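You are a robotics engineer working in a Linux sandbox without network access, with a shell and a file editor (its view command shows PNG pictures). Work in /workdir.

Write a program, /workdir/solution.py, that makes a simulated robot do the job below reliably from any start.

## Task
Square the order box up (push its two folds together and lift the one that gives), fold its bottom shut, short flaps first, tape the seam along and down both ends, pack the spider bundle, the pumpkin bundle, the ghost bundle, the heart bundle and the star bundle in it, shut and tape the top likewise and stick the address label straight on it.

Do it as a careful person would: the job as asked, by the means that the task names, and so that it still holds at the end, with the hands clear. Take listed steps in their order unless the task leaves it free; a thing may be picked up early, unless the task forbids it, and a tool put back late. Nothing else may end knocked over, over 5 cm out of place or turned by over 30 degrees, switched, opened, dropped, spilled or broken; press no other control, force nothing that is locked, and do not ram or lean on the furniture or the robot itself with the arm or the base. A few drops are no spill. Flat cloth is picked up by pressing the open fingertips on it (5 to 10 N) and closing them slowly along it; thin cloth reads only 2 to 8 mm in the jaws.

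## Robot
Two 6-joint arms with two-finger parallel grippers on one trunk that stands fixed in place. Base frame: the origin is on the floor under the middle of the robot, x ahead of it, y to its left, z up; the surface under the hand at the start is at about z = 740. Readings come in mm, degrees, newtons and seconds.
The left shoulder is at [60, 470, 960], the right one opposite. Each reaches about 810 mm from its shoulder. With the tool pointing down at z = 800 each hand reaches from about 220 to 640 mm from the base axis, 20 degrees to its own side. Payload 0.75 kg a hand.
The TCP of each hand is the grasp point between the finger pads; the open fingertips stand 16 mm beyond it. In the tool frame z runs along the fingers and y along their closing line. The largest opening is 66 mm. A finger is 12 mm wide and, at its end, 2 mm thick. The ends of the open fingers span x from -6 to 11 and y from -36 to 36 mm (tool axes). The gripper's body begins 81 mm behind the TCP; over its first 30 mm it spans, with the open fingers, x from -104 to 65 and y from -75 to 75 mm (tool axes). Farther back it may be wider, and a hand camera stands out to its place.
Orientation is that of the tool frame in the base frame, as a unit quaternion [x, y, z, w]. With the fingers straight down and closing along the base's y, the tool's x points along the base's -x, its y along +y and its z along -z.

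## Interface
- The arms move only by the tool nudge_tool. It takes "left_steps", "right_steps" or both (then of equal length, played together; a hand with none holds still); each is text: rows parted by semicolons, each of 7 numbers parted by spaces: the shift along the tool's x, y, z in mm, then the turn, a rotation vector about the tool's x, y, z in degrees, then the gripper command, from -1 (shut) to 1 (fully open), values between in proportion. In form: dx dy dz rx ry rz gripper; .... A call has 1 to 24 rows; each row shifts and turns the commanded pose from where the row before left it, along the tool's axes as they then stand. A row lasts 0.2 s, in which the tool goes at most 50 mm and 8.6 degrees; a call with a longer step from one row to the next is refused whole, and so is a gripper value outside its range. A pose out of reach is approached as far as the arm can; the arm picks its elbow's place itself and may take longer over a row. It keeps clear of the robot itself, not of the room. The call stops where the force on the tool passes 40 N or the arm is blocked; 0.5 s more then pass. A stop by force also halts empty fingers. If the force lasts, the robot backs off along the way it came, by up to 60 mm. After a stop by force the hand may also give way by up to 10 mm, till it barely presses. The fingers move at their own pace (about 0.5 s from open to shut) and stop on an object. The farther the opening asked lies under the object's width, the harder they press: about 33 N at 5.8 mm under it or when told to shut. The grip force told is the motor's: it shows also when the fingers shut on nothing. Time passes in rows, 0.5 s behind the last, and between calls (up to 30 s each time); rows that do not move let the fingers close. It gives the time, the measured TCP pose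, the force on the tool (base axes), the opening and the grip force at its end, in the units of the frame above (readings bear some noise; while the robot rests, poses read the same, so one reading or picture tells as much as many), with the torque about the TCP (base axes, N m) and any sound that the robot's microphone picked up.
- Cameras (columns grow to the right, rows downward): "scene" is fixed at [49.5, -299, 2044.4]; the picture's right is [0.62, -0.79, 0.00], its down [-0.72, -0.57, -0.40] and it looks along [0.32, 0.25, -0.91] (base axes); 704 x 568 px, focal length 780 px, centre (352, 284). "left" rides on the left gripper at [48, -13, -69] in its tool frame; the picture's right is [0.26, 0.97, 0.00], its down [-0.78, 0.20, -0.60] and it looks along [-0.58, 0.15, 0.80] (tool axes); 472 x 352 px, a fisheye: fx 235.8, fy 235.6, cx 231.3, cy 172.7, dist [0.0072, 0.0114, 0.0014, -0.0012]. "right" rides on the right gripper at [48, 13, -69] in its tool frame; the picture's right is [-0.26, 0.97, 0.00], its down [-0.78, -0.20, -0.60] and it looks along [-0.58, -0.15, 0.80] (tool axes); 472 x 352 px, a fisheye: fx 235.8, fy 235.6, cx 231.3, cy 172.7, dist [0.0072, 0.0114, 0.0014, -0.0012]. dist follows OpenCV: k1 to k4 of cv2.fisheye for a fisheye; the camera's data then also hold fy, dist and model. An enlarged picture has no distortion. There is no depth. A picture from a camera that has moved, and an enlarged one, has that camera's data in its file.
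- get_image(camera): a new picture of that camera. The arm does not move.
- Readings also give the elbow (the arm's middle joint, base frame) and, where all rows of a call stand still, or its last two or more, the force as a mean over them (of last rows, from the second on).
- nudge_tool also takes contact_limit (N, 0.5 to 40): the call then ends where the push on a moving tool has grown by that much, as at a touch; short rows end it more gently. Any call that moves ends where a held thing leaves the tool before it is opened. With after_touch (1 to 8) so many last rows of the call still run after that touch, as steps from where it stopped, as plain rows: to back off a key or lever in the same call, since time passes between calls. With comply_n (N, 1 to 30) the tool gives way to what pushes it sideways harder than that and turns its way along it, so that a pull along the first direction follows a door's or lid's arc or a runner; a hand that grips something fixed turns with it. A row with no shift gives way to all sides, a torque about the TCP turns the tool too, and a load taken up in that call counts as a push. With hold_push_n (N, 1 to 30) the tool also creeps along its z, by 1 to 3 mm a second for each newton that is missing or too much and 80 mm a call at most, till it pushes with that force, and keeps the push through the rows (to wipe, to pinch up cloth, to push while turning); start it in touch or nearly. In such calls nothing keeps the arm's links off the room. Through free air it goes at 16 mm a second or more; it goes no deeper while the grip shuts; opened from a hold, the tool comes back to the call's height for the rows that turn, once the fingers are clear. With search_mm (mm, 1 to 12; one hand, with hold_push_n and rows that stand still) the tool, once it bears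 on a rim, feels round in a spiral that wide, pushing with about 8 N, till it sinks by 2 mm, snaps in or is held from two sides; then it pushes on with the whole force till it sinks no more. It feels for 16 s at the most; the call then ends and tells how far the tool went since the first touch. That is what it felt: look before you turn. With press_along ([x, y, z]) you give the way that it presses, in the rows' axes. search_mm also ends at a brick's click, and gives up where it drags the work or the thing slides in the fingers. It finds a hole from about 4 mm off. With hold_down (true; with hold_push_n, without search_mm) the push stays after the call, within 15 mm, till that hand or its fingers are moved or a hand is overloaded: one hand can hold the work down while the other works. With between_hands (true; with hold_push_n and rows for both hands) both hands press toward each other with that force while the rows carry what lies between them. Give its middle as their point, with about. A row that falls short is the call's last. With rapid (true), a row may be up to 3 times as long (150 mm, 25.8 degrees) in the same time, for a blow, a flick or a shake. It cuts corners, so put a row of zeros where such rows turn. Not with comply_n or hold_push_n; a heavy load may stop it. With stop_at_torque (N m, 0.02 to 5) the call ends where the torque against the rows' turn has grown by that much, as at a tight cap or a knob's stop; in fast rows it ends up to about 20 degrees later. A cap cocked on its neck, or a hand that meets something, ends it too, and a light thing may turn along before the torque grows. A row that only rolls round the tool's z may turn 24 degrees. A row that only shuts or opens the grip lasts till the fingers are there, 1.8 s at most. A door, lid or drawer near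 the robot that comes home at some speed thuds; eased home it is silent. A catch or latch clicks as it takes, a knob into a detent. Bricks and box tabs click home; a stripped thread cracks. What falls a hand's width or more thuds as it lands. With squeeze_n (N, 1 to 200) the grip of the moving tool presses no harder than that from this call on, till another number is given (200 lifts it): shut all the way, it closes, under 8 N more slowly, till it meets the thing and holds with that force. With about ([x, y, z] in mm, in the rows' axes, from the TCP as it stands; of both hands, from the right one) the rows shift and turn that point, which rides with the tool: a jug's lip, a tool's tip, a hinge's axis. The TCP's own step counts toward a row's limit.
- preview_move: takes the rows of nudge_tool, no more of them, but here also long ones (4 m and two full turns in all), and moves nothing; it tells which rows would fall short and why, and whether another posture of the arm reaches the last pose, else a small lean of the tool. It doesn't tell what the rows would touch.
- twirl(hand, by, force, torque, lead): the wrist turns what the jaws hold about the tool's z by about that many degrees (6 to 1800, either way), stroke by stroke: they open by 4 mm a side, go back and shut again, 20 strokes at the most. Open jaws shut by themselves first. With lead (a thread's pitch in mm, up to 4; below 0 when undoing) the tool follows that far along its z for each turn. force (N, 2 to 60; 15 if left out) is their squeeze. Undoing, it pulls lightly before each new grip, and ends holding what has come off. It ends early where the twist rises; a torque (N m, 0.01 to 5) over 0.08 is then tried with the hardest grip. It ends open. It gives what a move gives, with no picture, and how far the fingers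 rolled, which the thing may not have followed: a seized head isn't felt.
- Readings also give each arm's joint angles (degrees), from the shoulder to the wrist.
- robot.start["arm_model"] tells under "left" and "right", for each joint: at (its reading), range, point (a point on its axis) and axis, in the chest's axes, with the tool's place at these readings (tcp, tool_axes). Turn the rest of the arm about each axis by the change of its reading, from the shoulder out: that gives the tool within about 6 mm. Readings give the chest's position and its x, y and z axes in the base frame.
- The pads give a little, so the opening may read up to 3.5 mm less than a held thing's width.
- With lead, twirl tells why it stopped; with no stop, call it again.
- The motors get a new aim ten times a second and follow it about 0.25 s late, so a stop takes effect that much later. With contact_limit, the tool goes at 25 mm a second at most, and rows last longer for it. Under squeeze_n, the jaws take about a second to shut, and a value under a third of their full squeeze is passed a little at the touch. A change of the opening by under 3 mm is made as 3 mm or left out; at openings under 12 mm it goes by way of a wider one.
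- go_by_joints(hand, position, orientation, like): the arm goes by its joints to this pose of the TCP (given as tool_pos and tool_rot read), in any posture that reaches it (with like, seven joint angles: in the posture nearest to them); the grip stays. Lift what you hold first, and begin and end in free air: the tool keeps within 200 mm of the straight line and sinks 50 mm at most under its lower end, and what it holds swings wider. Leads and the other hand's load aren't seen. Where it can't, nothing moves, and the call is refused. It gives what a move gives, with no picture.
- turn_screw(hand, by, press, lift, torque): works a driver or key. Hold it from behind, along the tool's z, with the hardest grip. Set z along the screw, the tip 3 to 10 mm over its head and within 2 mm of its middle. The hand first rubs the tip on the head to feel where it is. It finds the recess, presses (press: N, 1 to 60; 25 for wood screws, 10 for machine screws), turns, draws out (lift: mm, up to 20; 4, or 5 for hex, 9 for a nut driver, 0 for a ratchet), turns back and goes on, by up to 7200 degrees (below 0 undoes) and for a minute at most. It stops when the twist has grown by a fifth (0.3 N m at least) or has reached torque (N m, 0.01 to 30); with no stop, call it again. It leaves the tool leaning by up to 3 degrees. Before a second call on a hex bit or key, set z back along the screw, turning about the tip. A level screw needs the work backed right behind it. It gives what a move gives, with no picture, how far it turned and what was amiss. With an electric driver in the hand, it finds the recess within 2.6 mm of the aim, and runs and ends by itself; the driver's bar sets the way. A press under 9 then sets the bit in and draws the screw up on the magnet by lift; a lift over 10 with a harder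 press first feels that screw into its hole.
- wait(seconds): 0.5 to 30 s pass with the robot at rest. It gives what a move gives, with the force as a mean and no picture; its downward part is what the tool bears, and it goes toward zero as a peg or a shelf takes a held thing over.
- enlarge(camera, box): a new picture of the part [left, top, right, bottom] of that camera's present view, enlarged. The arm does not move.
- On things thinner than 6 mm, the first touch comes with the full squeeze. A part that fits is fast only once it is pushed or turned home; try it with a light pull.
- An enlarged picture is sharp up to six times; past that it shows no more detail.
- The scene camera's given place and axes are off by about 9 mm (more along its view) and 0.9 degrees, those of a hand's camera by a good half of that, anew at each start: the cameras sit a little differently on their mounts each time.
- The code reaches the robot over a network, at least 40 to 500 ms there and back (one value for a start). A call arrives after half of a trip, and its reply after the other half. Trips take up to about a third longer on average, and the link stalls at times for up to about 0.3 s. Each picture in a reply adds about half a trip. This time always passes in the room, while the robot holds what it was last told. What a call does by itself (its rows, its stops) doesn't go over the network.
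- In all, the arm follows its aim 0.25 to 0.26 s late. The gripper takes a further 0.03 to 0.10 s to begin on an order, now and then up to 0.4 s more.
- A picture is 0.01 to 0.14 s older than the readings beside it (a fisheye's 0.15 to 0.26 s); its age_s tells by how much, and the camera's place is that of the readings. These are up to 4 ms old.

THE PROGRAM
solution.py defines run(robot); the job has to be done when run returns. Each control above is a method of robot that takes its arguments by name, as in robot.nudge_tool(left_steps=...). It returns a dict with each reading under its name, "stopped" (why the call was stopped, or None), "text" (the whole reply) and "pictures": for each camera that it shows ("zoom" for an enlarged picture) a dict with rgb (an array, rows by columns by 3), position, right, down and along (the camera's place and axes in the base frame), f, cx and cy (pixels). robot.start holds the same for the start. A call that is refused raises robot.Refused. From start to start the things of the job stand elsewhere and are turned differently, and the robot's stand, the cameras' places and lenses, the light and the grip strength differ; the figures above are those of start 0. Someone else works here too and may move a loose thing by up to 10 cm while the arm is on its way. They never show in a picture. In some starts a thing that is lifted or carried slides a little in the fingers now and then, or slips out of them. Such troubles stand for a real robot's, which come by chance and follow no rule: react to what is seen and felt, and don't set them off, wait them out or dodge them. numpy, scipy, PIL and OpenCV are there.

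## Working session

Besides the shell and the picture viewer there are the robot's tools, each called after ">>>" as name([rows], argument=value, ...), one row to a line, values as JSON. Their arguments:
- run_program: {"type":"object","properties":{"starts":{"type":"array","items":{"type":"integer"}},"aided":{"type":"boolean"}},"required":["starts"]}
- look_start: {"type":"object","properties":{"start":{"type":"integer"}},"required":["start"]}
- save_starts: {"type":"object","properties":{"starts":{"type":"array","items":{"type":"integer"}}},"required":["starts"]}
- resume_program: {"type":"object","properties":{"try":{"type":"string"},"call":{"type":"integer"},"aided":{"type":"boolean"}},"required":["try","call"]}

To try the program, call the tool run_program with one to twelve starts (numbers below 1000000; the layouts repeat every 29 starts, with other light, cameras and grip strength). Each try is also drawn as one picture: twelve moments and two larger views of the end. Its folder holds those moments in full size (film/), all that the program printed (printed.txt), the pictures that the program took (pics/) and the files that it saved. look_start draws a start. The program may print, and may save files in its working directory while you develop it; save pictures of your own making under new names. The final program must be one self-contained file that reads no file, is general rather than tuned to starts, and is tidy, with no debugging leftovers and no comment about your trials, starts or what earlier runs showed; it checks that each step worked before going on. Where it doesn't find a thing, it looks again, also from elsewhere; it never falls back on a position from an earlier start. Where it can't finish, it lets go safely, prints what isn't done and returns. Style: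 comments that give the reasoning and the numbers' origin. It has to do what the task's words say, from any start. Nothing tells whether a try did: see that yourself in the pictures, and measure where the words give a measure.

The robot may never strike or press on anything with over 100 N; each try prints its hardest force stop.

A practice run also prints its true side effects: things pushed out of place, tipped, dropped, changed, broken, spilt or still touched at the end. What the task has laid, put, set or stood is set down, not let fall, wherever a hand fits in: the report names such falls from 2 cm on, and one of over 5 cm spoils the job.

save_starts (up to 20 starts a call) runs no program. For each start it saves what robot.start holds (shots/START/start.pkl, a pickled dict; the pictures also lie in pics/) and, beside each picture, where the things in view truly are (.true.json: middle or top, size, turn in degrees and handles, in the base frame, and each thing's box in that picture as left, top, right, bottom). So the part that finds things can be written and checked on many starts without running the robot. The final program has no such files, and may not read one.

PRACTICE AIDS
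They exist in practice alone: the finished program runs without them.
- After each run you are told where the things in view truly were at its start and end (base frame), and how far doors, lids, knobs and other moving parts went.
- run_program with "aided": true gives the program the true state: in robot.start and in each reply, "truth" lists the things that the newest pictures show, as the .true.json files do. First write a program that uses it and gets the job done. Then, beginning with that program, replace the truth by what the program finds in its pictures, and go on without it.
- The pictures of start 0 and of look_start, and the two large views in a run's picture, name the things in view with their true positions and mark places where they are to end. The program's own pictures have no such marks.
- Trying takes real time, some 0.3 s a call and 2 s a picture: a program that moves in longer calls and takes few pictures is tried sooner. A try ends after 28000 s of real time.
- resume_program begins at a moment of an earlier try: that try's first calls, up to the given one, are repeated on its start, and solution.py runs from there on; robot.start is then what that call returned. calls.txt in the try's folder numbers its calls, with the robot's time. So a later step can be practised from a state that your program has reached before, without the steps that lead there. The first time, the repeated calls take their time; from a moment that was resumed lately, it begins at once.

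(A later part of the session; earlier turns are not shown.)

```bash
cd /workdir; cat src/3_motion.py
```

```text
# ---------------------------------------------------------------- moving

# The joints are soft. From comparing commands with readings: each stays behind its command by a dead band
# (degrees), sags under the arm's weight (degrees), and gives way to a load by its stiffness (N m / rad).
DEAD_BAND = np.array([0.13, 0.92, 0.5, 0.2, 0.2, 0.35])
SAG = np.array([0.0, 0.85, 0.3, 0.0, 0.1, 0.0])
STIFFNESS = np.array([150.0, 265.0, 170.0, 70.0, 40.0, 12.0])
# Corners of a finger (tool axes, from the tip of its pad), to tell where it shows in its own camera.
FINGER_HULL = np.array([[x, y, z] for z, xs, back in ((1, (-7, 7), 4), (-46, (-9, 24), 22), (-64, (-10, 31), 42), (-101, (-12, 42), 50))
                        for x in xs for y in (-1, back)], float)
# A hand camera's place, and the middle of what it sees past the fingers (tool axes, from the fingertips).
CAMERA = {hand: (np.array([48, -13 * side, -85]), unit([-0.4, 0.1 * side, 0.9])) for hand, side in SIDE.items()}


class Row(NamedTuple):
    """One step of an arm: the pose meant, its joint readings, the lead over friction, and the pose commanded."""
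    aim: Pose
    joints: np.ndarray
    lead: np.ndarray
    command: Pose


class Arm:
    def __init__(self, hand, rig, reply):
        self.hand, self.rig = hand, rig
        self.carry(None)
        self.read(reply)
        self.restart(self.width)

    def carry(self, load, way_back=None, contact=ZERO):
        """Balls round what the hand holds, the poses that would lay it down again, and the point that it pushes with.
        Balls and point are in the tool's axes, from the fingertips."""
        self.load, self.way_back, self.contact = load, way_back, contact

    def read(self, reply):
        R = Rotation.from_quat(reply[self.hand + '_tool_rot']).as_matrix()
        q = np.delete(np.array(reply[self.hand + '_joint angles'], float), 2)
        # The pose is told more finely than the joints.
        fine = inverse(self.hand, Pose(reply[self.hand + '_tool_pos'] + TIP * R[:, 2], R))
        self.q = fine if fine is not None and np.abs(fine - q).max() < 0.3 else q
        self.width = reply[self.hand + '_width']
        self.force = np.array(reply[self.hand + '_wrist_force'], float)

    def restart(self, gap, sag=SAG):
        """Take the command, which is never told, to be what holds the arm where it is."""
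        self.sag = SAG.copy()
        self.row = Row(self.pose.but(gap=gap), self.q, np.zeros(6), forward(self.hand, self.q - sag))

    @property
    def pose(self):
        return self.rig.tool(self.hand, self.q)

    @property
    def aim(self):
        """The last pose asked for, by the newest estimate of the rig."""
        return self.rig.tool(self.hand, self.row.joints).but(gap=self.row.aim.gap, push=self.row.aim.push)

    def balls(self, q=None, gap=None):
        return balls(self.hand, (self.q if q is None else q) + self.rig.x[Rig.PART[self.hand][:6]],
                     self.row.aim.gap if gap is None else gap, self.load)

    def reaches(self, *poses, degrees=5):
        joints = [self.rig.joints(self.hand, pose) for pose in poses]
        return all(spare(q) > degrees for q in joints) and (np.abs(np.diff(joints, axis=0)) < 120).all()

    def posture(self, pose):
        """The joint readings for a pose. Where the arm falls a little short, the hand leans about its contact."""
        for deg in range(16):
            leaned = [pose.R @ turn(deg * heading(way)) for way in range(0, 360 if deg else 1, 20)]
            postures = [self.rig.joints(self.hand, Pose(pose.p + (pose.R - R) @ self.contact, R)) for R in leaned]
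            q = max(postures, key=ease_of)
            if spare(q) > 2:
                lean_log(self.hand, deg, pose)
                return q
        raise OutOfReach(f'the {self.hand} hand cannot get to {pose.p.round()}')

    def row_to(self, aim, last, q=None):
        """Command beyond the aim by the dead band, against the sag, and by what the push will bend the arm."""
        q = self.posture(aim) if q is None else q
        if np.abs(q - last.joints).max() > 90:
            raise OutOfReach(f'the {self.hand} hand cannot turn on to {aim.p.round()}')
        lead = np.clip(last.lead + 8 * (q - last.joints), -DEAD_BAND, DEAD_BAND)
        _, _, p, R = links(self.hand, q + 0.01 * np.eye(7, 6))
        point = p + R @ self.contact
        torque = (point[:6] - point[6]) @ aim.push / 1000 / math.radians(0.01)
        return Row(aim, q, lead, forward(self.hand, q + lead - self.sag + np.degrees(torque / STIFFNESS)))

    def learn(self):
        """After a move through free air, what is left between aim and reading is sag."""
        self.sag = self.sag + 0.8 * (self.q - self.row.joints)
        if np.abs(self.sag - SAG).max() > 3.5:
            self.restart(self.row.aim.gap)


class Stopped(Trouble):
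    """The robot ended a call early, by force or because something left the fingers."""


class Motion:
    """Both arms, moved in true coordinates."""

    def __init__(self, robot, rig):
        self.robot, self.rig = robot, rig
        self.arm = {hand: Arm(hand, rig, robot.start) for hand in HANDS}
        self.overview = View('scene', robot.start['pictures']['scene'])
        self.random = np.random.default_rng(0)

    def call(self, name, **arguments):
        try:
            reply = getattr(self.robot, name)(**arguments)
        except self.robot.Refused as refusal:
            for arm in self.arm.values():
                arm.restart(arm.row.aim.gap)
            raise Trouble(f'a call was refused: {refusal}') from refusal
        if 'left_tool_pos' in reply:
            for arm in self.arm.values():
                arm.read(reply)
        return reply

    def go(self, mm=25, deg=6, rest=0, touching=False, **paths):
        """Move one hand or both in straight lines through a pose or a list of poses, by so many mm and degrees a row."""
        paths = {hand: [path] if isinstance(path, Pose) else path for hand, path in paths.items()}
        rows = {hand: [self.arm[hand].row._replace(aim=self.arm[hand].aim)] for hand in paths}
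        for goals in zip(*paths.values()):
            starts = [rows[hand][-1].aim for hand in paths]
            # A push grows by 5 N a row at the most.
            n = max(max(a.steps_to(b, mm, deg), math.ceil(norm(b.push - a.push) / 5)) for a, b in zip(starts, goals))
            for hand, a, b in zip(paths, starts, goals):
                for k in range(1, n + 1):
                    rows[hand].append(self.arm[hand].row_to(a.toward(b, k / n), rows[hand][-1]))
        self.play({hand: path[1:] + path[-1:] * rest for hand, path in rows.items()}, touching)

    def play(self, paths, touching):
        """Send rows, split where a step would pass the robot's limits of 50 mm and 8.6 degrees."""
        steps, last = [], {hand: self.arm[hand].row for hand in paths}
        for rows in zip(*paths.values()):
            n = max(last[hand].command.steps_to(row.command, 45, 8.4) for hand, row in zip(paths, rows))
            steps += [{hand: row._replace(command=last[hand].command.toward(row.command, k / n))
                       for hand, row in zip(paths, rows)} for k in range(1, n + 1)]
            last = steps[-1]
        for first in range(0, len(steps), 24):
            text = {hand: [] for hand in paths}
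            for step in steps[first:first + 24]:
                for hand, row in step.items():
                    a, b = self.arm[hand].row.command, row.command
                    shift = a.R.T @ (b.p - a.p - TIP * (b.R[:, 2] - a.R[:, 2]))
                    grip = np.clip(2 * row.aim.gap / OPEN - 1, -1, 1)
                    text[hand].append(' '.join(f'{v:.3f}' for v in (*shift, *turn_of(a.R.T @ b.R), grip)))
                    self.arm[hand].row = row
            reply = self.call('nudge_tool', **{hand + '_steps': '; '.join(rows) for hand, rows in text.items()})
            if reply['stopped']:
                for hand in paths:
                    self.arm[hand].restart(self.arm[hand].row.aim.gap, sag=0)
                raise Stopped(reply['stopped'])
        if not touching:
            for hand in paths:
                self.arm[hand].learn()

    def settle(self, *hands, mm=1.5):
        """Take up what the last move through free air has left over. A joint that went too far backs off and comes
        again from the same side: turning it round would bring in its friction twice, and that is not known so well."""
        for _ in range(3):
            paths = {}
            for arm in (self.arm[hand] for hand in hands):
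                if norm(arm.pose.p - arm.aim.p) > mm:
                    row, need = arm.row._replace(aim=arm.aim), arm.row.joints - arm.q
                    over = (row.lead * need < 0) & (np.abs(row.lead) > 0.7 * DEAD_BAND)
                    row = row._replace(lead=np.where(over, row.lead, np.clip(row.lead + 8 * need, -DEAD_BAND, DEAD_BAND)))
                    back = arm.row_to(row.aim, row, row.joints - 0.3 * over * np.sign(row.lead))
                    paths[arm.hand] = [back, back, *[arm.row_to(row.aim, back, row.joints)] * 2]
            if paths:
                self.play(paths, False)

    def feel_down(self, **poses):
        """From these poses, lower the hands by small steps until each bears on something. Friction alone shows as 3 N."""
        for _ in range(9):
            self.go(mm=4, touching=True, **poses)
            poses = {hand: pose.moved(-2.5 * Z) for hand, pose in poses.items() if self.arm[hand].force[2] < 8}
            if not poses:
                return
        raise Trouble('the fingers meet nothing')

    def lag(self, *hands):
        """How far these hands are from their aims, at the most."""
        return max(norm(self.arm[hand].pose.p - self.arm[hand].aim.p) for hand in hands)

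    def grip(self, **gaps):
        """Open or shut, and give the fingers their half second and the 0.4 s by which they may start late."""
        self.go(rest=3, touching=True, **{hand: self.arm[hand].aim.but(gap=gap) for hand, gap in gaps.items()})

    def clearance(self, hand, q, things, gap=None):
        """For each posture, the least gap from the arm to the things and to the other arm."""
        middles, radii = self.arm[hand].balls(q, gap)
        others, other_radii = self.arm['right' if hand == 'left' else 'left'].balls()
        between = (norm(middles[..., None, :] - others) - other_radii).min(-1) - 15
        return (np.minimum(things.distance(middles[..., :-3, :]), between[..., :-3]) - radii[:-3]).min(-1)

    def route(self, hand, goal, things, gap):
        """Joint postures from here to the goal that keep clear of the things: straight, else by one or two random stops."""
        start = self.arm[hand].row.joints
        ends = self.clearance(hand, np.array([start, goal]), things, gap)

        def line(a, b):
            return np.linspace(a, b, int(np.abs((b - a) / [2, 2, 2.5, 4, 4, 5]).max()) + 2)[1:]

        def clear(path):
            # 25 mm are kept, but near the ends no more than these have.
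            away = [np.abs((path - end) * [1, 1, 1, 0.4, 0.5, 0.2]).max(1) for end in (start, goal)]
            need = np.minimum(25, np.minimum(ends[0] - 3 + away[0], ends[1] - 3 + away[1]))
            return (self.clearance(hand, path, things, gap) > need).all()

        def by(*stops):
            points = [start, *stops, goal]
            return np.vstack([line(a, b) for a, b in zip(points, points[1:])])

        def stop(near, scale):
            raised = near + scale * (self.random.normal(size=6) * [15, 10, 12, 20, 15, 20] + [0, -12, -8, 0, 0, 0])
            return np.clip(raised, RANGE[:, 0] + 5, RANGE[:, 1] - 5)

        if clear(by()):
            return by()
        for scale in (0.4, 0.7, 1.0, 1.5, 2.0):
            tries = [by(stop(start + (goal - start) * self.random.random(), scale)) for _ in range(25)]
            tries += [by(stop(start, scale), stop(goal, scale)) for _ in range(25)]
            for path in sorted(tries, key=len):
                if clear(path):
                    return path
        raise OutOfReach(f'the {hand} hand finds no free way')

    def travel(self, hand, pose, things, pace=2):
        """Go to a pose by the joints, round the things. The path has a posture every 2 degrees; pace of them make a row."""
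        arm = self.arm[hand]
        gap = arm.row.aim.gap if pose.gap is None else pose.gap
        rows = [arm.row]
        for q in self.route(hand, arm.posture(pose), things, max(gap, arm.row.aim.gap))[::-pace][::-1]:
            rows.append(arm.row_to(self.rig.tool(hand, q).but(gap=gap), rows[-1], q))
        self.play({hand: rows[1:] + rows[-1:]}, False)

    def vantage(self, hand, target, distance, things, wish=None, steep=40):
        """A free pose whose camera looks down on the target, at least so steeply.

        Of many drawn by lot it takes the one nearest to the wished wrist angles, else to the present posture.
        """
        camera, sight = CAMERA[hand]
        found = []
        for R in Rotation.random(3000, random_state=1).as_matrix():
            if (R @ sight)[2] < -sin(steep) and R[2, 2] < -0.3:
                pose = Pose(target - R @ (camera + distance * sight), R, OPEN)
                q = self.rig.joints(hand, pose)
                if spare(q) > 8:
                    cost = norm((q - self.arm[hand].q) * [2, 2, 2, 1, 1, 0.6]) if wish is None else norm(q[3:] - wish)
                    found.append((cost, q, pose))
        for _, q, pose in sorted(found, key=lambda item: item[0]):
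            if self.clearance(hand, q, things, OPEN) > 30:
                return pose
        raise OutOfReach(f'the {hand} hand finds no place to look at {target.round()} from')

    def view(self, camera, around=None, masked=HANDS):
        """A picture, with the robot's parts masked out. Around a point, the scene camera's is enlarged to 520 mm."""
        if camera == 'scene' and around is not None:
            whole = self.overview
            middle = whole.pixels(around, self.rig.eye(whole))
            half = 260 * whole.focal[0] / norm(around - whole.told.p) * np.array([1, 0.81])
            middle = np.clip(middle, half, whole.free.shape[::-1] - half)
            reply = self.call('enlarge', camera=camera, box=[round(v) for v in (*(middle - half), *(middle + half))])
        else:
            reply = self.call('get_image', camera=camera)
        view = View(camera, next(iter(reply['pictures'].values())))
        if camera != 'scene':
            arm = self.arm[camera]
            view.joints, read = arm.q, forward(camera, arm.q)
            view.play = 0.06 * norm(arm.aim.push)       # under a push the links flex beyond what the motors tell
            for side in (-1, 1):
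                corners = (FINGER_HULL + [0, arm.width / 2, 0]) * [1, side, 1]
                edges = corners[:, None, None] + (corners[None, :, None] - corners[:, None, None]) * np.linspace(0, 1, 6)[:, None]
                view.hide(read.p + edges.reshape(-1, 3) @ read.R.T, 13)
            if arm.load is not None:
                view.hide_balls(read.p + arm.load[:, :3] @ read.R.T, arm.load[:, 3] + 8)
            view.free[view.rays(np.stack(np.indices(view.free.shape)[::-1], axis=-1)) @ view.told.R[:, 2] < cos(58)] = 0
        view.eye = self.rig.eye(view)
        for hand in set(masked) - {camera}:
            middles, radii = self.arm[hand].balls()
            view.hide_balls(middles, radii + 14)
        return view
```

```bash
cd /workdir; cat src/4_things.py src/5_poses.py
```

```text
# ---------------------------------------------------------------- the things on the table

def block(low, high):
    low, high = np.array(low, float), np.array(high, float)
    return (low + high) / 2, np.eye(3), (high - low) / 2


def standing(x, y, size, turns=(0,)):
    """Cuboids on the table, about (x, y) in a thing's own axes. Several turned ones make a drum."""
    return [(np.array([x, y, TABLE + size[2] / 2]), spin(2, deg), np.array(size) / 2) for deg in turns]


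# Sizes as measured in the pictures, each in the thing's own level axes.
FLAT_BOX = Solids.of(standing(HALF_WIDE, 0, (370, 240, 12)))
BOARD = Solids.of(standing(0, 0, (190, 280, 13)))
BUNDLE_ZONE = Solids.of(standing(0, 0, (160, 256, 44)))
# The gun lies on its side, x from the handle to the roller. It is placed by the middle of its handle.
HANDLE = Solids.of([block((-60, -11, TABLE + 14), (60, 11, TABLE + 44))])
HUB = Solids.of(standing(129, 25.5, (72, 30, 57), (0, 45, 90, 135)))
GUN = HANDLE.plus(Solids.of(standing(129, 25.5, (100, 42, 58), (0, 45, 90, 135)) + standing(205, -20, (85, 55, 58))
                            + standing(65, 15, (50, 50, 58))))
GUN_MIDDLE = 29.0       # the height of the handle's middle and of the tape's
# From the handle's middle: the roller, the orange parts (roll, roller and the tape between them), and balls round all.
ROLLER, ROLLER_RADIUS = np.array([235.0, -33.5, 0.0]), 12.0
TAPE = Solids.of([([129.5, 26.5, 0], spin(2, deg), (53, 10.5, 24)) for deg in np.arange(0, 180, 22.5)]
                 + [(ROLLER, spin(2, deg), (11.5, 5, 24)) for deg in (0, 45, 90, 135)] + [([202.7, 2.7, 0], spin(2, -61.7), (47, 0.5, 24))])
GUN_BALLS = np.array([[-45, 0, 0, 20], [0, 0, 0, 20], [45, 0, 0, 24], [129, 25.5, 0, 61], [190, -10, 0, 45], [225, -25, 0, 38]], float)
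# The label lies on its feeder, x along it from the end that overhangs.
LABEL_HEIGHT = TABLE + 75
LABEL = Solids.of([block((-50, -31, LABEL_HEIGHT - 0.4), (50, 31, LABEL_HEIGHT + 0.4))])
FEEDER = Solids.of(standing(33, 0, (118, 120, 75)))

BOARD_TOP, BUNDLE_HEIGHT = TABLE + 13, 31.0


class Bundle(NamedTuple):
    name: str
    closing: float      # the way in which it is narrow enough for the fingers: 0 along its paper band, 90 across
    length: float       # at right angles to that
    slot: tuple         # its place in the box: column along the long walls, and far (1) or near (-1) row
    half: tuple         # the right half of its top's outline, as x, y, x, y ...
    only_right: tuple = ()

    @property
    def outline(self):
        half = np.reshape(self.half, (-1, 2))
        return np.vstack([np.reshape(self.half[:-4] + self.only_right + self.half[-4:], (-1, 2)), half[::-1] * [-1, 1]])


BUNDLES = (
    Bundle('spider', 90, 80, (0, 1), (12, -27, 18, -19, 41, -19, 41, -2, 30, 2, 20, 1, 19, 3, 26, 9, 38, 7, 38, 10, 30, 15,
                                          18, 9, 13, 14, 18, 20, 28, 22, 26, 26, 16, 25, 9, 15)),
    Bundle('pumpkin', 0, 62, (1, 1), (14, -30, 15, -25, 28, -18, 28, -2, 23, 9, 16, 16, 5, 18, 2, 30), (21, 20, 21, 26, 16, 23, 7, 23)),
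    Bundle('ghost', 0, 65, (-1, 1), (0, -25, 10, -32, 19, -25, 27, -30, 28, -3, 25, -1, 20, 19, 13, 28, 4, 32)),
    Bundle('heart', 90, 61, (1, -1), (0, -27, 4, -20, 23, -20, 23, -3, 29, 4, 30, 14, 24, 23, 16, 26, 9, 25, 0, 17)),
    Bundle('star', 90, 58, (-1, -1), (0, -20, 18, -27, 17, -19, 21, -18, 21, -2, 29, 7, 10, 12, 0, 27)))

PLATE = block((-300, -900, 0), (172, 900, 838))         # the robot's own
FAR_SIDE = block((650, -200, 0), (1500, 1200, 1010))    # where the instruction cards stand
# On long ways the arms also keep above all that lies on the table, which is under 80 mm high.
ROOM = Solids.of([PLATE, FAR_SIDE, block((172, -1200, 0), (1500, 1200, TABLE + 80))])
# Where the hands' cameras first look for the board, the box, and the gun and the label.
LEFT_PART, MIDDLE_PART, RIGHT_PART = np.array([[440, 190, 770], [450, -100, 750], [470, -420, 780]], float)


def find_flat_box(views):
    plan = Plan(views, [450, -150, TABLE + 8], (640, 900), 3)
    return plan.best_match(card_like(plan.rgb), FLAT_BOX.footprints(), range(-177, 1, 3))


def find_board(views, box):
    """Other boards look much the same, but only this one is crowded with bright things narrower than 60 mm."""
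    plan = Plan(views[:1], [450, 170, BOARD_TOP + BUNDLE_HEIGHT], (420, 700), 3)
    ground = cv2.morphologyEx(np.nan_to_num(plan.rgb[..., 0], nan=255), cv2.MORPH_OPEN, np.ones((20, 20)))
    bright = ramp(np.nan_to_num(plan.rgb[..., 0]) / (ground + 8), 1.3, 1.8)
    crowded = cv2.minMaxLoc(cv2.GaussianBlur(bright, (0, 0), 25, borderType=cv2.BORDER_CONSTANT))[3]
    plan = Plan(views, [*plan.point(*crowded)[:2], BOARD_TOP], (480, 480), 3)
    image = np.where(box.distance(plan.points) < 12, 0, board_like(plan.rgb))
    return plan.best_match(image, BOARD.footprints(), range(-180, 0, 3), within=55)


def find_gun(views):
    plan = Plan(views, [430, -450, TABLE + 48], (560, 640), 3)
    return plan.best_match(red_like(plan.rgb), HANDLE.plus(HUB).footprints(), range(-90, 90, 3))


def find_label(views):
    plan = Plan(views, [600, -330, LABEL_HEIGHT], (400, 560), 2)
    return plan.best_match(paper_like(plan.rgb), LABEL.footprints(), range(-90, 90, 3))


def brightest(plan, channel):
    """Where a colour channel is the brightest within 20 mm, which holds in sun and shadow alike."""
    value = np.nan_to_num(plan.rgb[..., channel])
    near = np.ones((int(40 / plan.mm),) * 2, np.uint8)
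    return ramp(value / (cv2.dilate(cv2.GaussianBlur(value, (0, 0), 2 / plan.mm), near) + 5), 0.45, 0.9)


def refine_label(view, near, z):
    """Its place from a rough one; None if it is not there. In blue it stands out from card and tape, too."""
    plan = Plan([view], [*near[:2], z], (190, 190), 0.7)
    place, score = plan.best_match(brightest(plan, 2), LABEL.footprints(), near[2] + np.arange(-15, 15.1, 0.75), rim=4, depth=3)
    log('label', place, '%.2f' % score)
    return place if score > 0.2 else None


def find_bundles(views, bundles, middle, z, box=None):
    """Rough places of these bundles, if their tops, bright in red, are at height z, and the least of their scores.
    They are much alike, so the surest match goes first, and its spot is then closed to the others. So is the box."""
    plan = Plan(views, [*middle[:2], z], (520, 680), 1.3)
    image, found, matches, least = brightest(plan, 0), {}, {}, 1
    if box is not None:
        behind = np.isfinite(box.depth(views[0].eye.p, plan.points[::4, ::4] - views[0].eye.p))
        image[cv2.resize(np.uint8(behind), image.shape[::-1]) > 0] = 0.5
    while len(found) < len(bundles):
        for bundle in set(bundles) - set(found) - set(matches):
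            matches[bundle] = plan.best_match(image, [bundle.outline], range(0, 360, 5), rim=4, depth=4)
        best = max(matches, key=lambda bundle: matches[bundle][1])
        found[best], least = matches[best][0], min(least, matches[best][1])
        log('find', best.name, matches[best])
        image[norm(plan.points[..., :2] - found[best][:2]) < 30] = 0.5
        matches = {bundle: match for bundle, match in matches.items() if norm(match[0][:2] - found[best][:2]) > 45}
    return found, least


def refine_bundle(views, bundle, near, z):
    """Its place from a rough one; None if it is not there."""
    plan = Plan(views, [*near[:2], z], (140, 140), 0.7)
    place, score = plan.best_match(brightest(plan, 0), [bundle.outline], near[2] + np.arange(-20, 21, 2), rim=4, depth=4)
    log('refine', bundle.name, place, '%.2f' % score)
    return place if score > 0.25 and norm(place[:2] - near[:2]) < 25 else None


def find_table_edge(views):
    """The x at which the table begins: the gap before it is darker all along."""
    plan = Plan(views, [240, 0, TABLE], (240, 1000), 3)
    shade = np.log(plan.rgb.mean(-1) + 8)
    steps = np.nan_to_num(np.clip(shade[:, 3:] - shade[:, :-3], -0.3, 0.3)).sum(0)
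    return plan.point(np.flatnonzero(steps > 0.6 * steps.max())[-1] + 0.5, 0)[0]


# ---------------------------------------------------------------- where the hands go, in the box's own terms

class Site(NamedTuple):
    """A point of the box, with u along its long walls (to the robot's right) and e across (away from the robot)."""
    c: np.ndarray
    u: np.ndarray
    e: np.ndarray

    @staticmethod
    def of(place, z):
        return Site(np.array([*place[:2], z]), heading(place[2]), heading(place[2] + 90))

    def at(self, u, e, z):
        return self.c + u * self.u + e * self.e + z * Z

    def moved(self, shift):
        return self._replace(c=self.c + shift)


def on_flat_box(place, hand, u, e, lean):
    """Shut fingertips on the flat box. The wrist leans toward its shoulder as far as the reach asks for."""
    spot = Site.of(place, TABLE).at(u, e, 9)
    back = unit(level(SHOULDER[hand] - spot))
    return Pose(spot, frame(leaning((back, lean)), x=back), 0)


def at_folds(flat, out, up, push=0):
    """Shut fingertips at the two folds of the flat box. They lean outward, so that an edge of each, which the
    fold can turn on, bears on it: flat pads would hold the fold shut."""
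    return {'left': Pose(flat.at(-HALF_LONG - out, 0, up[0]), frame(leaning((-flat.u, 27.5)), y=-flat.u), 0, push * flat.u),
            'right': Pose(flat.at(HALF_LONG + 2 * HALF_WIDE + out, 0, up[1]), frame(leaning((flat.u, 26)), y=-flat.u), 0,
                          -push * flat.u)}


def rising_hinge(flat, shear):
    return flat.at(HALF_LONG + 2 * HALF_WIDE * cos(shear), 0, CARD + 2 * HALF_WIDE * sin(shear))


def at_rising_fold(flat, shear):
    """The shut right fingertips at the fold that rises, on its arc about the lower corner."""
    return at_folds(flat, 0, (0, 0))['right'].but(p=rising_hinge(flat, shear))


def astride_fold(flat, shear, lean=30, push=ZERO):
    """The open right fingers about that fold. At a lean of 30 degrees only the outer one touches: it pushes the right
    wall, 18 mm under the top. From 16 degrees down the inner tip bears on the upper wall instead, and can drag it.
    (Both at once would clamp the fold.) Past square the wrist leans toward the robot, for the reach."""
    down, steep = min(OPEN * sin(lean), 18) - CARD, max(shear, 90 - lean)
    outer = rising_hinge(flat, shear) + (CARD - down * cos(steep)) / sin(steep) * flat.u - down * Z
    R = frame(leaning((flat.u, lean), (-flat.e, np.interp(shear, (96, 125), (0, 20)))), y=-flat.u)
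    return Pose(outer + OPEN / 2 * R[:, 1], R, OPEN, push)


def on_upper_flap(middle, rolled, depth, dip, slant):
    """Fingers over and under the lying tube's upper near flap, with the tube rolled by so much toward standing.
    They dip against the flap's plane, and come in at a slant within it."""
    roll = turn(-rolled * middle.u)
    way = turn(-dip * middle.u) @ (middle.e * cos(slant) - middle.u * sin(slant))
    spot = -(LONG_HINGE + FLAP - depth) * middle.e + (HALF_WIDE + CARD / 2) * Z
    return Pose(middle.c + roll @ spot, roll @ frame(way, y=turn(-dip * middle.u) @ -Z))


def standing_up(middle, stand, slant, t):
    """The hand at that flap, the part t of the way from where the tube's middle lies to 40 mm over where it shall stand."""
    site = Site.of(middle + (stand - middle) * t, TABLE + (LONG_HINGE + FLAP - 1.5) * sin(90 * t) + (HALF_WIDE + CARD) * cos(90 * t) + 40)
    return on_upper_flap(site, 90 * t, 30, 12 - 20 * t, slant)


def astride_short_flaps(top, angle, radius):
    """Fingers on both sides of each short flap, both flaps leaning toward the left by that angle."""
    way = Z * cos(angle) - top.u * sin(angle)
    return {hand: Pose(top.at(-side * (HALF_LONG + CARD / 2), 0, 0) + radius * way, frame(-way, x=-top.e))
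            for hand, side in SIDE.items()}


def on_short_flap(top, hand, angle, off=0):
    """A shut fingertip on the outside of a short flap, or so far off it. The hand leans away from the other one and
    toward the robot, which keeps its rail and second camera off the long flaps. The push is the crease's: it bends
    with 16 N mm a degree, and by 35 degrees it has begun to yield."""
    inward = top.u * SIDE[hand]
    radius = np.interp(angle, (60, 110), (50, 40))
    way, face = Z * cos(angle) + inward * sin(angle), Z * sin(angle) - inward * cos(angle)
    force = 0 if off else np.interp(angle, (30, 60, 130), (0, 4, 9))
    return Pose(top.at(-SIDE[hand] * (HALF_LONG + CARD / 2), 28, 0) + radius * way + (5 + off) * face,
                frame(leaning((-inward, np.interp(angle, (0, 40), (35, 17))), (-top.e, 18)), x=-top.e), 0, -force * face)


def between_short_flaps(top, up, gap):
    """Fingers in the gap between the short flaps: opened there, their backs hold both flaps down."""
    return Pose(top.at(0, 3, up), frame(-Z, x=-top.e), gap)


def over_long_flap(top, hand, angle, up=0, force=0):
    """A shut finger laid from outside over a long flap's edge: the far one for the left hand, the near one for the
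    right. Pressed down, its sloping back sends the flap inward, and the push goes into the table instead of tipping
    the light box. Both hands work at the left end, which is the one that the left hand reaches."""
    side, slope, over = SIDE[hand], np.interp(angle, (30, 42), (10, 15)), 22
    along, slant = (-92, 32) if hand == 'left' else (-55, 25)
    ahead = spin(2, slant) @ (-side * top.e)
    way, under = ahead * cos(slope) - Z * sin(slope), -ahead * sin(slope) - Z * cos(slope)
    edge = top.at(along, side * (HALF_WIDE + CARD / 2 - FLAP * sin(angle)), CARD + FLAP * cos(angle) + up)
    return Pose(edge + over * way - (2 + 0.44 * over) * under, frame(way, x=side * np.cross(ahead, Z)), 0, -force * Z)


def on_long_flap(top, hand, angle, off=0, force=0):
    """A shut fingertip on the outside of that flap, or so far off it. It stays on one spot, since rubbing would drag
    the box. The hands face each other, or they would turn the box between them, and they lean apart."""
    out = SIDE[hand] * top.e
    way, face = Z * cos(angle) - out * sin(angle), Z * sin(angle) + out * cos(angle)
    R = frame(leaning((out, 36), (-top.u, 25)) if hand == 'left' else leaning((out, 21), (top.u, 6)), x=-top.u)
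    return Pose(top.at(-55, 0, CARD) + (HALF_WIDE + CARD / 2) * out + 55 * way + (5 + off) * face, R, 0, -force * face)


def across_seam(top, up, force=0):
    """The open left fingers on both long flaps, leaning back so that the gun can come near."""
    return Pose(top.at(-20, 0, 8 + up), frame(leaning((-top.u, 42)), x=-Z), OPEN, -force * Z)


def beside_seam(top, up, force=0):
    """The open left fingers on the far long flap, leaning away from the gun's way."""
    return Pose(top.at(-10, 56, 6 + up), frame(leaning((top.e, 38), (-top.u, 15)), x=-top.e), OPEN, -force * Z)


def at_handle(gun, up=0, twist=0):
    """Fingers at the gun's handle, as near to the heavy roll as they fit, and twisted by so much against it."""
    return Pose(Site.of(gun, TABLE + 5).at(32, 0, up), frame(-Z, x=heading(gun[2] + twist)))


def over_gun(gun, twist):
    """The right camera on the gun's handle and roll."""
    pose = at_handle(gun, 190, twist)
    return Pose(pose.p - 20 * pose.R[:, 0], pose.R @ spin(1, 25), 54)


# Lifted, the gun swings in the fingers until its handle lies against the hand: its pose in the tool's axes.
HANG = 47.5
HANGING = Pose(np.array([-5, 5, -44.0]), np.array([[cos(HANG), 0, sin(HANG)], [0, -1, 0], [sin(HANG), 0, -cos(HANG)]]).T)


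def gun_balls(grasp):
    return np.column_stack([grasp.p + GUN_BALLS[:, :3] @ grasp.R.T, GUN_BALLS[:, 3]])


def with_roller(top, grasp, u, z, lean=8, push=(0, 0)):
    """The pose that has the roller's axis at (u, z) from the middle of the shut flaps' surface. The handle stands up
    from it and leans by so much toward the left, which is the way that the gun goes."""
    gun = np.column_stack([top.u * sin(lean) - Z * cos(lean), top.u * cos(lean) + Z * sin(lean), -top.e])
    R = gun @ grasp.R.T
    return Pose(top.at(u, 0, 1.5 * CARD + z) - R @ (grasp.p + grasp.R @ ROLLER), R, 0, push[0] * top.u + push[1] * Z)


def laying_gun(gun, hang, twist):
    """The hand on its arc about the gun's nose, which rests on the table while the gun swings back to level."""
    reach = ROLLER[0] - 32
    return at_handle(gun, reach * sin(hang), twist).moved(reach * (1 - cos(hang)) * heading(gun[2] + twist))


def facing_end(top, hand):
    """The hand's camera on the end wall at its side."""
    out = -SIDE[hand] * top.u
    return Pose(top.c + (HALF_LONG + 70) * out + 25 * Z, frame(leaning((unit(level(SHOULDER[hand] - top.c)), 8)), x=out), OPEN)


# The box's outer corner from its middle, and the angle of the diagonal to its length.
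CORNER = np.array([HALF_LONG, HALF_WIDE]) + CARD
DIAGONAL = yaw_of(CORNER)


def at_corners(site, slope=50, rolled=0, out=0, force=0):
    """Open fingers astride the far left and the near right corner: only the pads have any grip on the card.

    The box is rolled by so much about that diagonal. The hands swing about their fingertips meanwhile, so that they
    slope down to it before the half turn and after it.
    """
    diagonal, way = heading(yaw_of(site.u) - DIAGONAL), heading(yaw_of(site.u) - 50)
    roll, slope = turn(rolled * diagonal), slope * cos(rolled)
    tips = OPEN / 2 * (sin(50) * site.u - cos(50) * site.e) - (4 + out) * way
    return {hand: Pose(site.c - side * (norm(CORNER) * diagonal - roll @ tips),
                       roll @ frame(side * way * cos(slope) - Z * sin(slope), x=Z), OPEN, side * force * diagonal)
            for hand, side in SIDE.items()}


def turning_over(old, new):
    """The way on which the box is lifted from one place, rolled over and landed at another, as (site, slope, rolled).

    The corners are taken about where it balances, 99 mm up before and 67 mm up after. It rolls where both hands have
    the most play in their joints, and so high that its flaps, which swing 173 mm wide, pass over the things.
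    """
    start, high, end = np.r_[old, TABLE + 99], np.array([385, -105, -60, TABLE + 245]), np.r_[new + [0, 0, 2 * DIAGONAL], TABLE + 67]
    path = [(start + (high - start) * [t, t, t, min(1, 2 * t + 0.2)], 0) for t in np.linspace(0, 1, 9)]
    path += [(high, rolled) for rolled in range(10, 181, 10)]
    path += [(high + (end - high) * [t, t, t, 0.8 * t * t], 180) for t in np.linspace(0, 1, 9)[1:]] + [(end, 180)]
    return [(Site.of(at[:3], at[3]), 32 if rolled < 90 else 52, rolled) for at, rolled in path]


# The hand is 169 mm broad across its two cameras and the box 150. So it goes in with its closing line along the box,
# leaning so far toward the small camera that the large one stays above the flaps. It takes a bundle leaning alike.
PACKING_LEAN, GRIP_DEPTH = 24, 13


def at_bundle(site, lean, tilt=0):
    """Fingers that close along u on a bundle whose top is at the site. The wrist leans toward e, and tilts toward u."""
    R = turn(tilt * site.e) @ frame(leaning((site.e, lean)), x=site.e)
    return Pose(site.at(0, 0, -GRIP_DEPTH), R, OPEN)


def in_slot(place, slot):
    """A bundle's lowest edge 5 mm over the box's floor. At the ends the hand tilts, for its rail to clear the wall."""
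    column, row = slot
    tilt = 21 * column * row
    middle = Site.of(place, TABLE + 2 * CARD + 5 + BUNDLE_HEIGHT + 26 * abs(sin(tilt))).at(62 * column, 35 * row, 0)
    return at_bundle(Site.of([*middle[:2], place[2] + 90 + 90 * row], middle[2]), PACKING_LEAN, tilt).but(gap=0)


def by_short_flaps(top, up=0):
    """Fingers on both short flaps, to carry the open box. The left flap bends out, toward its far-off arm."""
    return {hand: astride_short_flaps(top, angle, 48 + up)[hand] for hand, angle in (('left', 25), ('right', 0))}


def pinching(label, u, up, slope=25, gap=0):
    """Fingers over and under a label, u from its middle along its length. The slope lifts the rail off what is below."""
    return Pose(label.at(u, 0, up), frame(label.u * cos(slope) - Z * sin(slope), y=Z), gap)


def label_site(top):
    """As the leaflet shows it: along the seam and beside it. The right hand brings it from the right."""
    return Site(top.at(0, 37, 1.5 * CARD), -top.u, -top.e)


def on_label(label, u, e, up=0, force=0):
    """The shut left fingers, leaning so far that only their slick side rubs on the label."""
    return Pose(label.at(u, e, 2 + up), frame(leaning((label.u, 35)), y=label.u), 0, -force * Z)
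```

```bash
cd /workdir; cat src/6_look.py src/7_plan.py
```

```text
# ---------------------------------------------------------------- keeping track of the things

CAMERAS = (*HANDS, 'scene')


class Looking(Motion):
    """Knows where the things are, and takes the hands round them. Places are (x, y, yaw)."""

    def __init__(self, robot):
        super().__init__(robot, Rig())
        self.box = Box()
        self.table_edge = self.board = self.gun = self.label = None
        self.unpacked = list(BUNDLES)
        self.bundles = {}           # where they were seen: the place, and the height of the top

    @property
    def place(self):
        return self.rig.x[Rig.PART['box']]

    @place.setter
    def place(self, place):
        self.rig.x[Rig.PART['box']] = place

    @property
    def flat(self):
        return Site.of(self.place, TABLE)

    @property
    def top(self):
        return Site.of(self.place, self.box.middle(self.place)[2] + SHORT_HINGE)

    def things(self):
        return ROOM.plus(self.box.panels(self.place))

    def neighbours(self):
        near, board = Solids.of([PLATE, FAR_SIDE]), BOARD.plus(BUNDLE_ZONE) if self.unpacked else BOARD
        for solids, place in ((board, self.board), (GUN, self.gun), (FEEDER.plus(LABEL), self.label)):
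            near = near.plus(at_place(solids, place))
        return near

    def to(self, **poses):
        for hand, pose in poses.items():
            self.travel(hand, pose, self.things())

    def park(self, *hands):
        """Out to the sides, where the arms hide least from the scene camera."""
        for hand in hands:
            gap = OPEN if self.arm[hand].load is None else 0
            self.to(**{hand: Pose(np.array([270, 660 * SIDE[hand], 1000]), frame(-Z, y=Y), gap)})

    def look_from(self, hand, target, distance, **wishes):
        self.to(**{hand: self.vantage(hand, target, distance, self.things(), **wishes)})
        return self.view(hand)

    def box_views(self, *cameras):
        return [self.view(camera, self.box.middle(self.place)) for camera in cameras]

    def look(self, *cameras, **doubts):
        """Fit the box in pictures from these cameras; tells whether it was found."""
        return fit_box(self.rig, self.box, self.box_views(*cameras), **doubts).good

    def see(self, *cameras, **doubts):
        if not self.look(*cameras, **doubts):
            raise Trouble('the box does not look as it should')

    def approach(self, poses, **doubts):
        """Bring hands near the box and look at it from there. If it has been moved meanwhile, go after it."""
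        for _ in range(3):
            planned, goals = self.place, poses()
            self.to(**goals)
            self.see(*goals, 'scene', moved=(6, 2), **doubts)
            if norm(self.place - planned) < 20:
                return
        raise Trouble('the box does not stay where it is')

    def find_box(self, shapes):
        """Look anew from all sides, and take whichever of these shapes of the box fits best."""
        self.park(*HANDS)
        views = [self.view('scene')]
        for hand in (hand for hand in HANDS if self.arm[hand].load is None):
            views.append(self.look_from(hand, self.box.middle(self.place), 380))
        for moved in ((60, 15), (220, 45)):
            found = []
            for shape in shapes:
                rig, box = copy.deepcopy((self.rig, self.box))
                vars(box).update(shape)
                for view in views:
                    view.eye = rig.eye(view)
                fit = fit_box(rig, box, views, moved=moved, shear=8, flaps=8)
                if fit.good:
                    found.append((fit.share - fit.surprise / 500, rig.x, rig.covariance, box))
            if found:
                _, self.rig.x, self.rig.covariance, self.box = max(found, key=lambda item: item[0])
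                say('found', self.place, vars(self.box))
                return
        raise Trouble('the box is not to be found')

    def seek(self, name, find, least, hand, target, views=None):
        """What find makes of the views, once its score is at least that. Till then, add views from round the target."""
        if views is None:
            self.park(*HANDS)
            views = [self.view('scene')]
        shifts = [ZERO, 120 * Y, -120 * Y, 90 * X]
        while True:
            found, score = find(views)
            log('seek', name, found, '%.2f' % score)
            if score >= least:
                return found
            if not shifts:
                raise Trouble(f'the {name} is not to be found')
            with contextlib.suppress(OutOfReach):
                views = [*views, self.look_from(hand, target + shifts.pop(0), 400, steep=65)]

    def seek_gun(self, views=None):
        self.gun = self.seek('tape gun', find_gun, 0.4, 'right', RIGHT_PART, views)

    def seek_label(self, views=None):
        self.label = self.seek('label', find_label, 0.5, 'right', RIGHT_PART, views)

    def survey(self):
        """Find the things. The flat box, seen from very different postures, measures the arms' errors on the way."""
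        self.place = *MIDDLE_PART[:2], -90
        self.place = self.seek('flat box', find_flat_box, 0.45, 'right', MIDDLE_PART)
        overview, sides = self.view('scene'), {}
        self.look('scene', shear=0.1, flaps=0.3, tilt=0.2)
        for hand, part in zip(HANDS, (LEFT_PART, RIGHT_PART)):
            views = [self.look_from(hand, self.box.middle(self.place), distance, wish=wish) for wish, distance in (
                ((50, 60, 90), 420), ((-40, 40, -80), 330), ((0, 90, 0), 380), ((-60, 80, 40), 330))]
            sides[hand] = self.look_from(hand, part, 400, steep=65)
            self.rig.see_fingers([*views, sides[hand]])
            for view in views:
                view.eye = self.rig.eye(view)
                fit_box(self.rig, self.box, [view], shear=0.1, flaps=0.3, tilt=0.2)
            if hand == 'left':
                self.park(hand)
        for view in (overview, *sides.values()):
            view.eye = self.rig.eye(view)
        self.table_edge = find_table_edge([overview])
        self.board = self.seek('picking board', lambda views: find_board(views, self.box.panels(self.place)), 0.25,
                               'left', LEFT_PART, [overview, sides['left']])
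        self.seek_gun([overview, sides['right']])
        self.seek_label([overview, sides['right']])

    def tape_at(self, views, spots):
        """For spots (u, z) on the tape's line round the box: by how much they are more orange than the card 45 mm to
        the side, in the view that shows it best. Tape gives 0.4 or more; a spot that no view shows gives NaN."""
        points = np.array([[self.top.at(u, e, z) for u, z in spots] for e in (-12, 12, -45, 45)])
        hues = [log_ratio(view.sample(view.pixels(points)), 0, 2) for view in views]
        lead = np.fmax.reduce([np.fmax(*hue[:2]) - np.fmax(*hue[2:]) for hue in hues])
        log('tape', (10 * lead).round())
        return lead


# ---------------------------------------------------------------- choosing places

def both(poses):
    """A list of poses for both hands, as a path for each."""
    return {hand: [pair[hand] for pair in poses] for hand in HANDS}


def grid(*ranges):
    return np.array(list(itertools.product(*ranges)), float)


def rim(place, u, e, z=TABLE + 5):
    """Points along a rectangle that spans these ranges of u and e."""
    site, t = Site.of(place, z), np.linspace(0, 1, 11)[:, None]
    corners = [site.at(a, b, 0) for a, b in zip(np.repeat(u, 2), (*e, *e[::-1]))]
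    return np.vstack([a + (b - a) * t for a, b in zip(corners, corners[1:] + corners[:1])])


class Planning(Looking):
    """The shoulders are 940 mm apart, so there is little table that both hands reach, and that at a slant only.
    For each stage the box is brought to where the poses of that stage have the most to spare."""

    def ease(self, poses, things=None, load=None):
        """How well the hands do at these (hand, pose): degrees to spare in the joints, or mm to the things if fewer."""
        worst = math.inf
        for hand, pose in poses:
            q = self.rig.joints(hand, pose)
            worst = min(worst, ease_of(q))
            if q is not None and things is not None:
                middles, radii = balls(hand, q + self.rig.x[Rig.PART[hand][:6]], pose.gap or 0, load)
                worst = min(worst, (things.distance(middles[:-7]) - radii[:-7]).min())
        return worst

    def room_for_box(self, place, near):
        """How far the standing box would be from its neighbours; its middle also stays well over the table."""
        return min(near.distance(rim(place, (-114, 114), (-79, 79))).min() - 8, (place[0] - self.table_edge - 70) / 2)

    def best_place(self, ease_at, wish, *ranges, stay=False):
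        """The place for the standing box where it has room and the hands do best; of good ones, the nearest to a wish.
        If it may stay, it does so wherever that is nearly as good."""
        near = self.neighbours()

        def score(place):
            return min(self.room_for_box(place, near), 14, ease_at(place, near))

        best, most = None, -math.inf
        for place in sorted(grid(*ranges), key=lambda place: norm(place - wish)):
            far = norm(place - wish) / 30
            if min(self.room_for_box(place, near), 14) - far > most and score(place) - far > most:
                best, most = place, score(place) - far
        if stay and score(self.place) > min(score(best) - 2, 7):
            best = self.place
        say('place', ease_at.__qualname__.split('.')[1], best, 'room %.0f ease %.0f' % (self.room_for_box(best, near), ease_at(best, near)))
        return best

    def choose_stand(self, z):
        """Where to shut flaps that are hinged at height z. The left hand's reach to the far flap is what limits it."""
        def ease_at(place, near):
            top = Site.of(place, z)
            poses = [(hand, on_short_flap(top, hand, angle, off)) for hand in HANDS for angle, off in ((0, 18), (90, 0), (70, 30))]
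            poses += [(hand, pose(top, hand, angle)) for hand in HANDS
                      for pose, angle in ((over_long_flap, 0), (over_long_flap, 45), (on_long_flap, 10), (on_long_flap, 92))]
            poses += [('right', between_short_flaps(top, 100, 33))]
            if self.box.lying:
                poses += [('right', on_upper_flap(Site.of(place, TABLE + 140), 90, -10, -8, 0)), *astride_short_flaps(top, 8, 88).items()]
            else:
                poses += by_short_flaps(top, 40).items()
            return self.ease(poses, near)

        return self.best_place(ease_at, [355, -105, -38], range(310, 421, 10), range(-180, -39, 10), range(-56, -20, 7))

    def choose_taping(self):
        """Where to tape. The right hand's reach to the left end, with the gun laid back, is what limits it."""
        def ease_at(place, near):
            top = Site.of(place, self.top.c[2])
            points = (150, 30), (140, -52, -6), (-135, 10, 66), (-135, -52, 66), (-215, -10, 20)
            gun = [('right', with_roller(top, HANGING, *point)) for point in points]
            hands = [('left', beside_seam(top, 0)), ('left', across_seam(top, 0)), *at_corners(top.moved(-35 * Z), out=20).items()]
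            return min(self.ease(gun, near, gun_balls(HANGING)), self.ease(hands, near))

        return self.best_place(ease_at, [375, -110, -28], range(325, 436, 10), range(-180, -49, 10), range(-49, -6, 7), stay=True)

    def choose_packing(self):
        """Only the left hand reaches the board, and only the right one gets into the box at all the leans needed.
        So the box needs a place on the right, and beside it a spot where the bundles change hands. Gives both."""
        near, upright = self.neighbours(), Box.upright()

        def box_score(place):
            room = self.room_for_box(place, near)
            poses = [*by_short_flaps(Site.of(place, TABLE + 91)).items()]
            poses += [('right', in_slot(place, bundle.slot).moved(up * Z)) for bundle in BUNDLES for up in (0, 190)]
            return min(room, self.ease(poses)) if room > -10 else room - 50

        def at_spot(hand, spot, flip=0):
            return hand, at_bundle(Site.of(spot + [0, 0, flip], TABLE + BUNDLE_HEIGHT), PACKING_LEAN)

        spots = []
        for spot in grid(range(300, 461, 20), range(-120, 81, 20), range(0, 360, 30)):
            room = min(near.distance(np.array([*spot[:2], TABLE + 5])) - 48, spot[0] - self.table_edge - 50)
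            poses = [at_spot('right', spot), max((at_spot('left', spot, flip) for flip in (0, 180)), key=lambda pose: self.ease([pose]))]
            if self.ease(poses) > -50:
                hands = [balls(hand, self.rig.joints(hand, pose), OPEN) for hand, pose in poses]
                spots.append((min(room, self.ease(poses, near)), spot, *map(np.concatenate, zip(*hands))))
        scores, spots, middles, radii = map(np.array, zip(*sorted(spots, key=lambda spot: -spot[0])[:150]))

        def with_spot(place):
            score = box_score(place)
            if score < -10:
                return score, place, spots[0]
            panels = upright.panels(place)
            free = np.min([scores, (panels.distance(middles) - radii).min(1) - 8, panels.distance(level(spots) + (TABLE + 20) * Z) - 50], axis=0)
            return min(score, free.max()), place, spots[free.argmax()]

        best = max(map(with_spot, grid(range(320, 461, 20), range(-290, -149, 20), range(-120, -49, 10))),
                   key=lambda found: min(found[0], 12) - norm(found[1] - [390, -200, -90]) / 40)
        say('packing', best)
        return best[1:]

    def choose_landing(self, packing):
        """Where to land the box that is turned over: at the place for packing, if the hands get there."""
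        def ease_at(place, near):
            path = turning_over(self.place, place)[26:]
            poses = [at_corners(*step) for step in path] + [at_corners(*path[-1], out=35)]
            if not all(self.arm[hand].reaches(*way, degrees=0) for hand, way in both(poses).items()):
                return -50
            carrying = self.ease(by_short_flaps(Site.of(place, TABLE + 91), 30).items())
            return min(self.ease([item for pair in poses[-2:] for item in pair.items()], near) + 11, carrying + 4)

        return self.best_place(ease_at, packing, range(320, 461, 20), range(-290, -109, 20), range(-120, -49, 10))

    def choose_labelling(self):
        """Where the right hand can lay the label and the left one rub it on, with the way to the feeder free."""
        def ease_at(place, near):
            top = Site.of(place, self.top.c[2])
            label = label_site(top)
            poses = [('right', pinching(label, *point)) for point in ((-36, 3), (-20, 70), (-75, 15))]
            poses += [('left', on_label(label, u, e)) for u in (-50, 50) for e in (-22, 22)]
            poses += at_corners(top.moved(-35 * Z), out=20).items()
            fetching = [('right', pinching(Site.of(self.label, LABEL_HEIGHT), u, 0, gap=30)) for u in (-36, -65)]
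            return min(self.ease(poses, near), self.ease(fetching, self.box.panels(place)))

        return self.best_place(ease_at, self.place, range(325, 436, 10), range(-180, -29, 10), range(-70, -20, 7), stay=True)

    def flap_slant(self, place, stand):
        """The slant at which the right hand best takes the lying tube by its flap, and how well it does."""
        middle, near = Site.of(place, TABLE + CARD + HALF_WIDE), self.neighbours()
        ease = {slant: self.ease([('right', pose) for pose in (
            on_upper_flap(middle, 0, -20, 12, slant), on_upper_flap(middle, 0, 30, 12, slant),
            *(standing_up(place, stand, slant, t) for t in (0.3, 0.6, 1)))], near) for slant in (0, 15, 30)}
        slant = max(ease, key=lambda slant: min(ease[slant], 8) - slant / 100)
        return slant, ease[slant]

    def way_to_room(self, stand):
        """Places through which the flat box can slide to where the hands do better at it; None if it may stay."""
        near, old = self.neighbours(), self.place

        def room(place):
            return near.distance(rim(place, (-112, 262), (-122, 122))).min()

        def score(place, floor=-math.inf):
            """The slower tests are left out once it is below the floor."""
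            flat, least = Site.of(place, TABLE), 10
            # The left wall leans out over the neighbours while it is bent past square.
            for test in (lambda: (flat.at(HALF_WIDE, 0, 0)[0] - self.table_edge - 100) / 2, lambda: room(place) - 4,
                         lambda: near.distance(rim(place, (-185, -184), (-122, 122), TABLE + 45)).min() - 4,
                         lambda: self.ease([*at_folds(flat, 15, (3, 3)).items(), ('right', astride_fold(flat, 135, 4))], near),
                         lambda: self.flap_slant(place, stand)[1]):
                if least > floor:
                    least = min(least, test())
            return least

        best, most = None, score(old) + 2
        middle = Site.of(old, 0).at(HALF_WIDE, 0, 0)
        places = [np.array([*(middle + [dx, dy, 0] - HALF_WIDE * heading(yaw))[:2], yaw])
                  for dx, dy, yaw in grid(range(-90, 91, 15), range(-75, 76, 15), range(-126, -73, 6))] if most < 6 else []
        for place in sorted(places, key=lambda place: norm((place - old) * [1, 1, 2])):
            far, way = norm((place - old) * [1, 1, 2]) / 60, np.linspace(old, place, 9)
            worth = score(place, most + far) - far
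            if worth > most and min(map(room, way)) > min(room(old) - 1, 3):
                best, most = way, worth
        say('room', old, score(old), None if best is None else (best[-1], score(best[-1])))
        return best

    def dragging(self, hand, way):
        """That hand's poses for sliding the flat box along a way: near its end of the box and upright, if it reaches."""
        def worth(u, e, lean):
            poses = [(hand, on_flat_box(place, hand, u, e, lean).moved(up * Z)) for place in way[::4] for up in (0, 90)]
            return min(self.ease(poses), self.ease(poses[::2], self.neighbours()), 7) - lean / 20 - abs(u - HALF_WIDE + 140 * SIDE[hand]) / 60

        spots = ((-85, -20, 50), (0, -95)) if hand == 'left' else ((215,), (0,))
        how = max(grid(*spots, range(0, 41, 5)), key=lambda how: worth(*how))
        return [on_flat_box(place, hand, *how) for place in way]

    def gun_twist(self, place):
        """The least twist of the hand against the handle that keeps the wrist off the end of its roll."""
        for twist in (0, 4, -4, 8, -8, 12, -12):
            poses = [at_handle(place, up, twist) for up in (110, 0, 250)] + [laying_gun(place, HANG, twist)]
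            if self.arm['right'].reaches(*poses, degrees=4):
                return twist
        return 0
```

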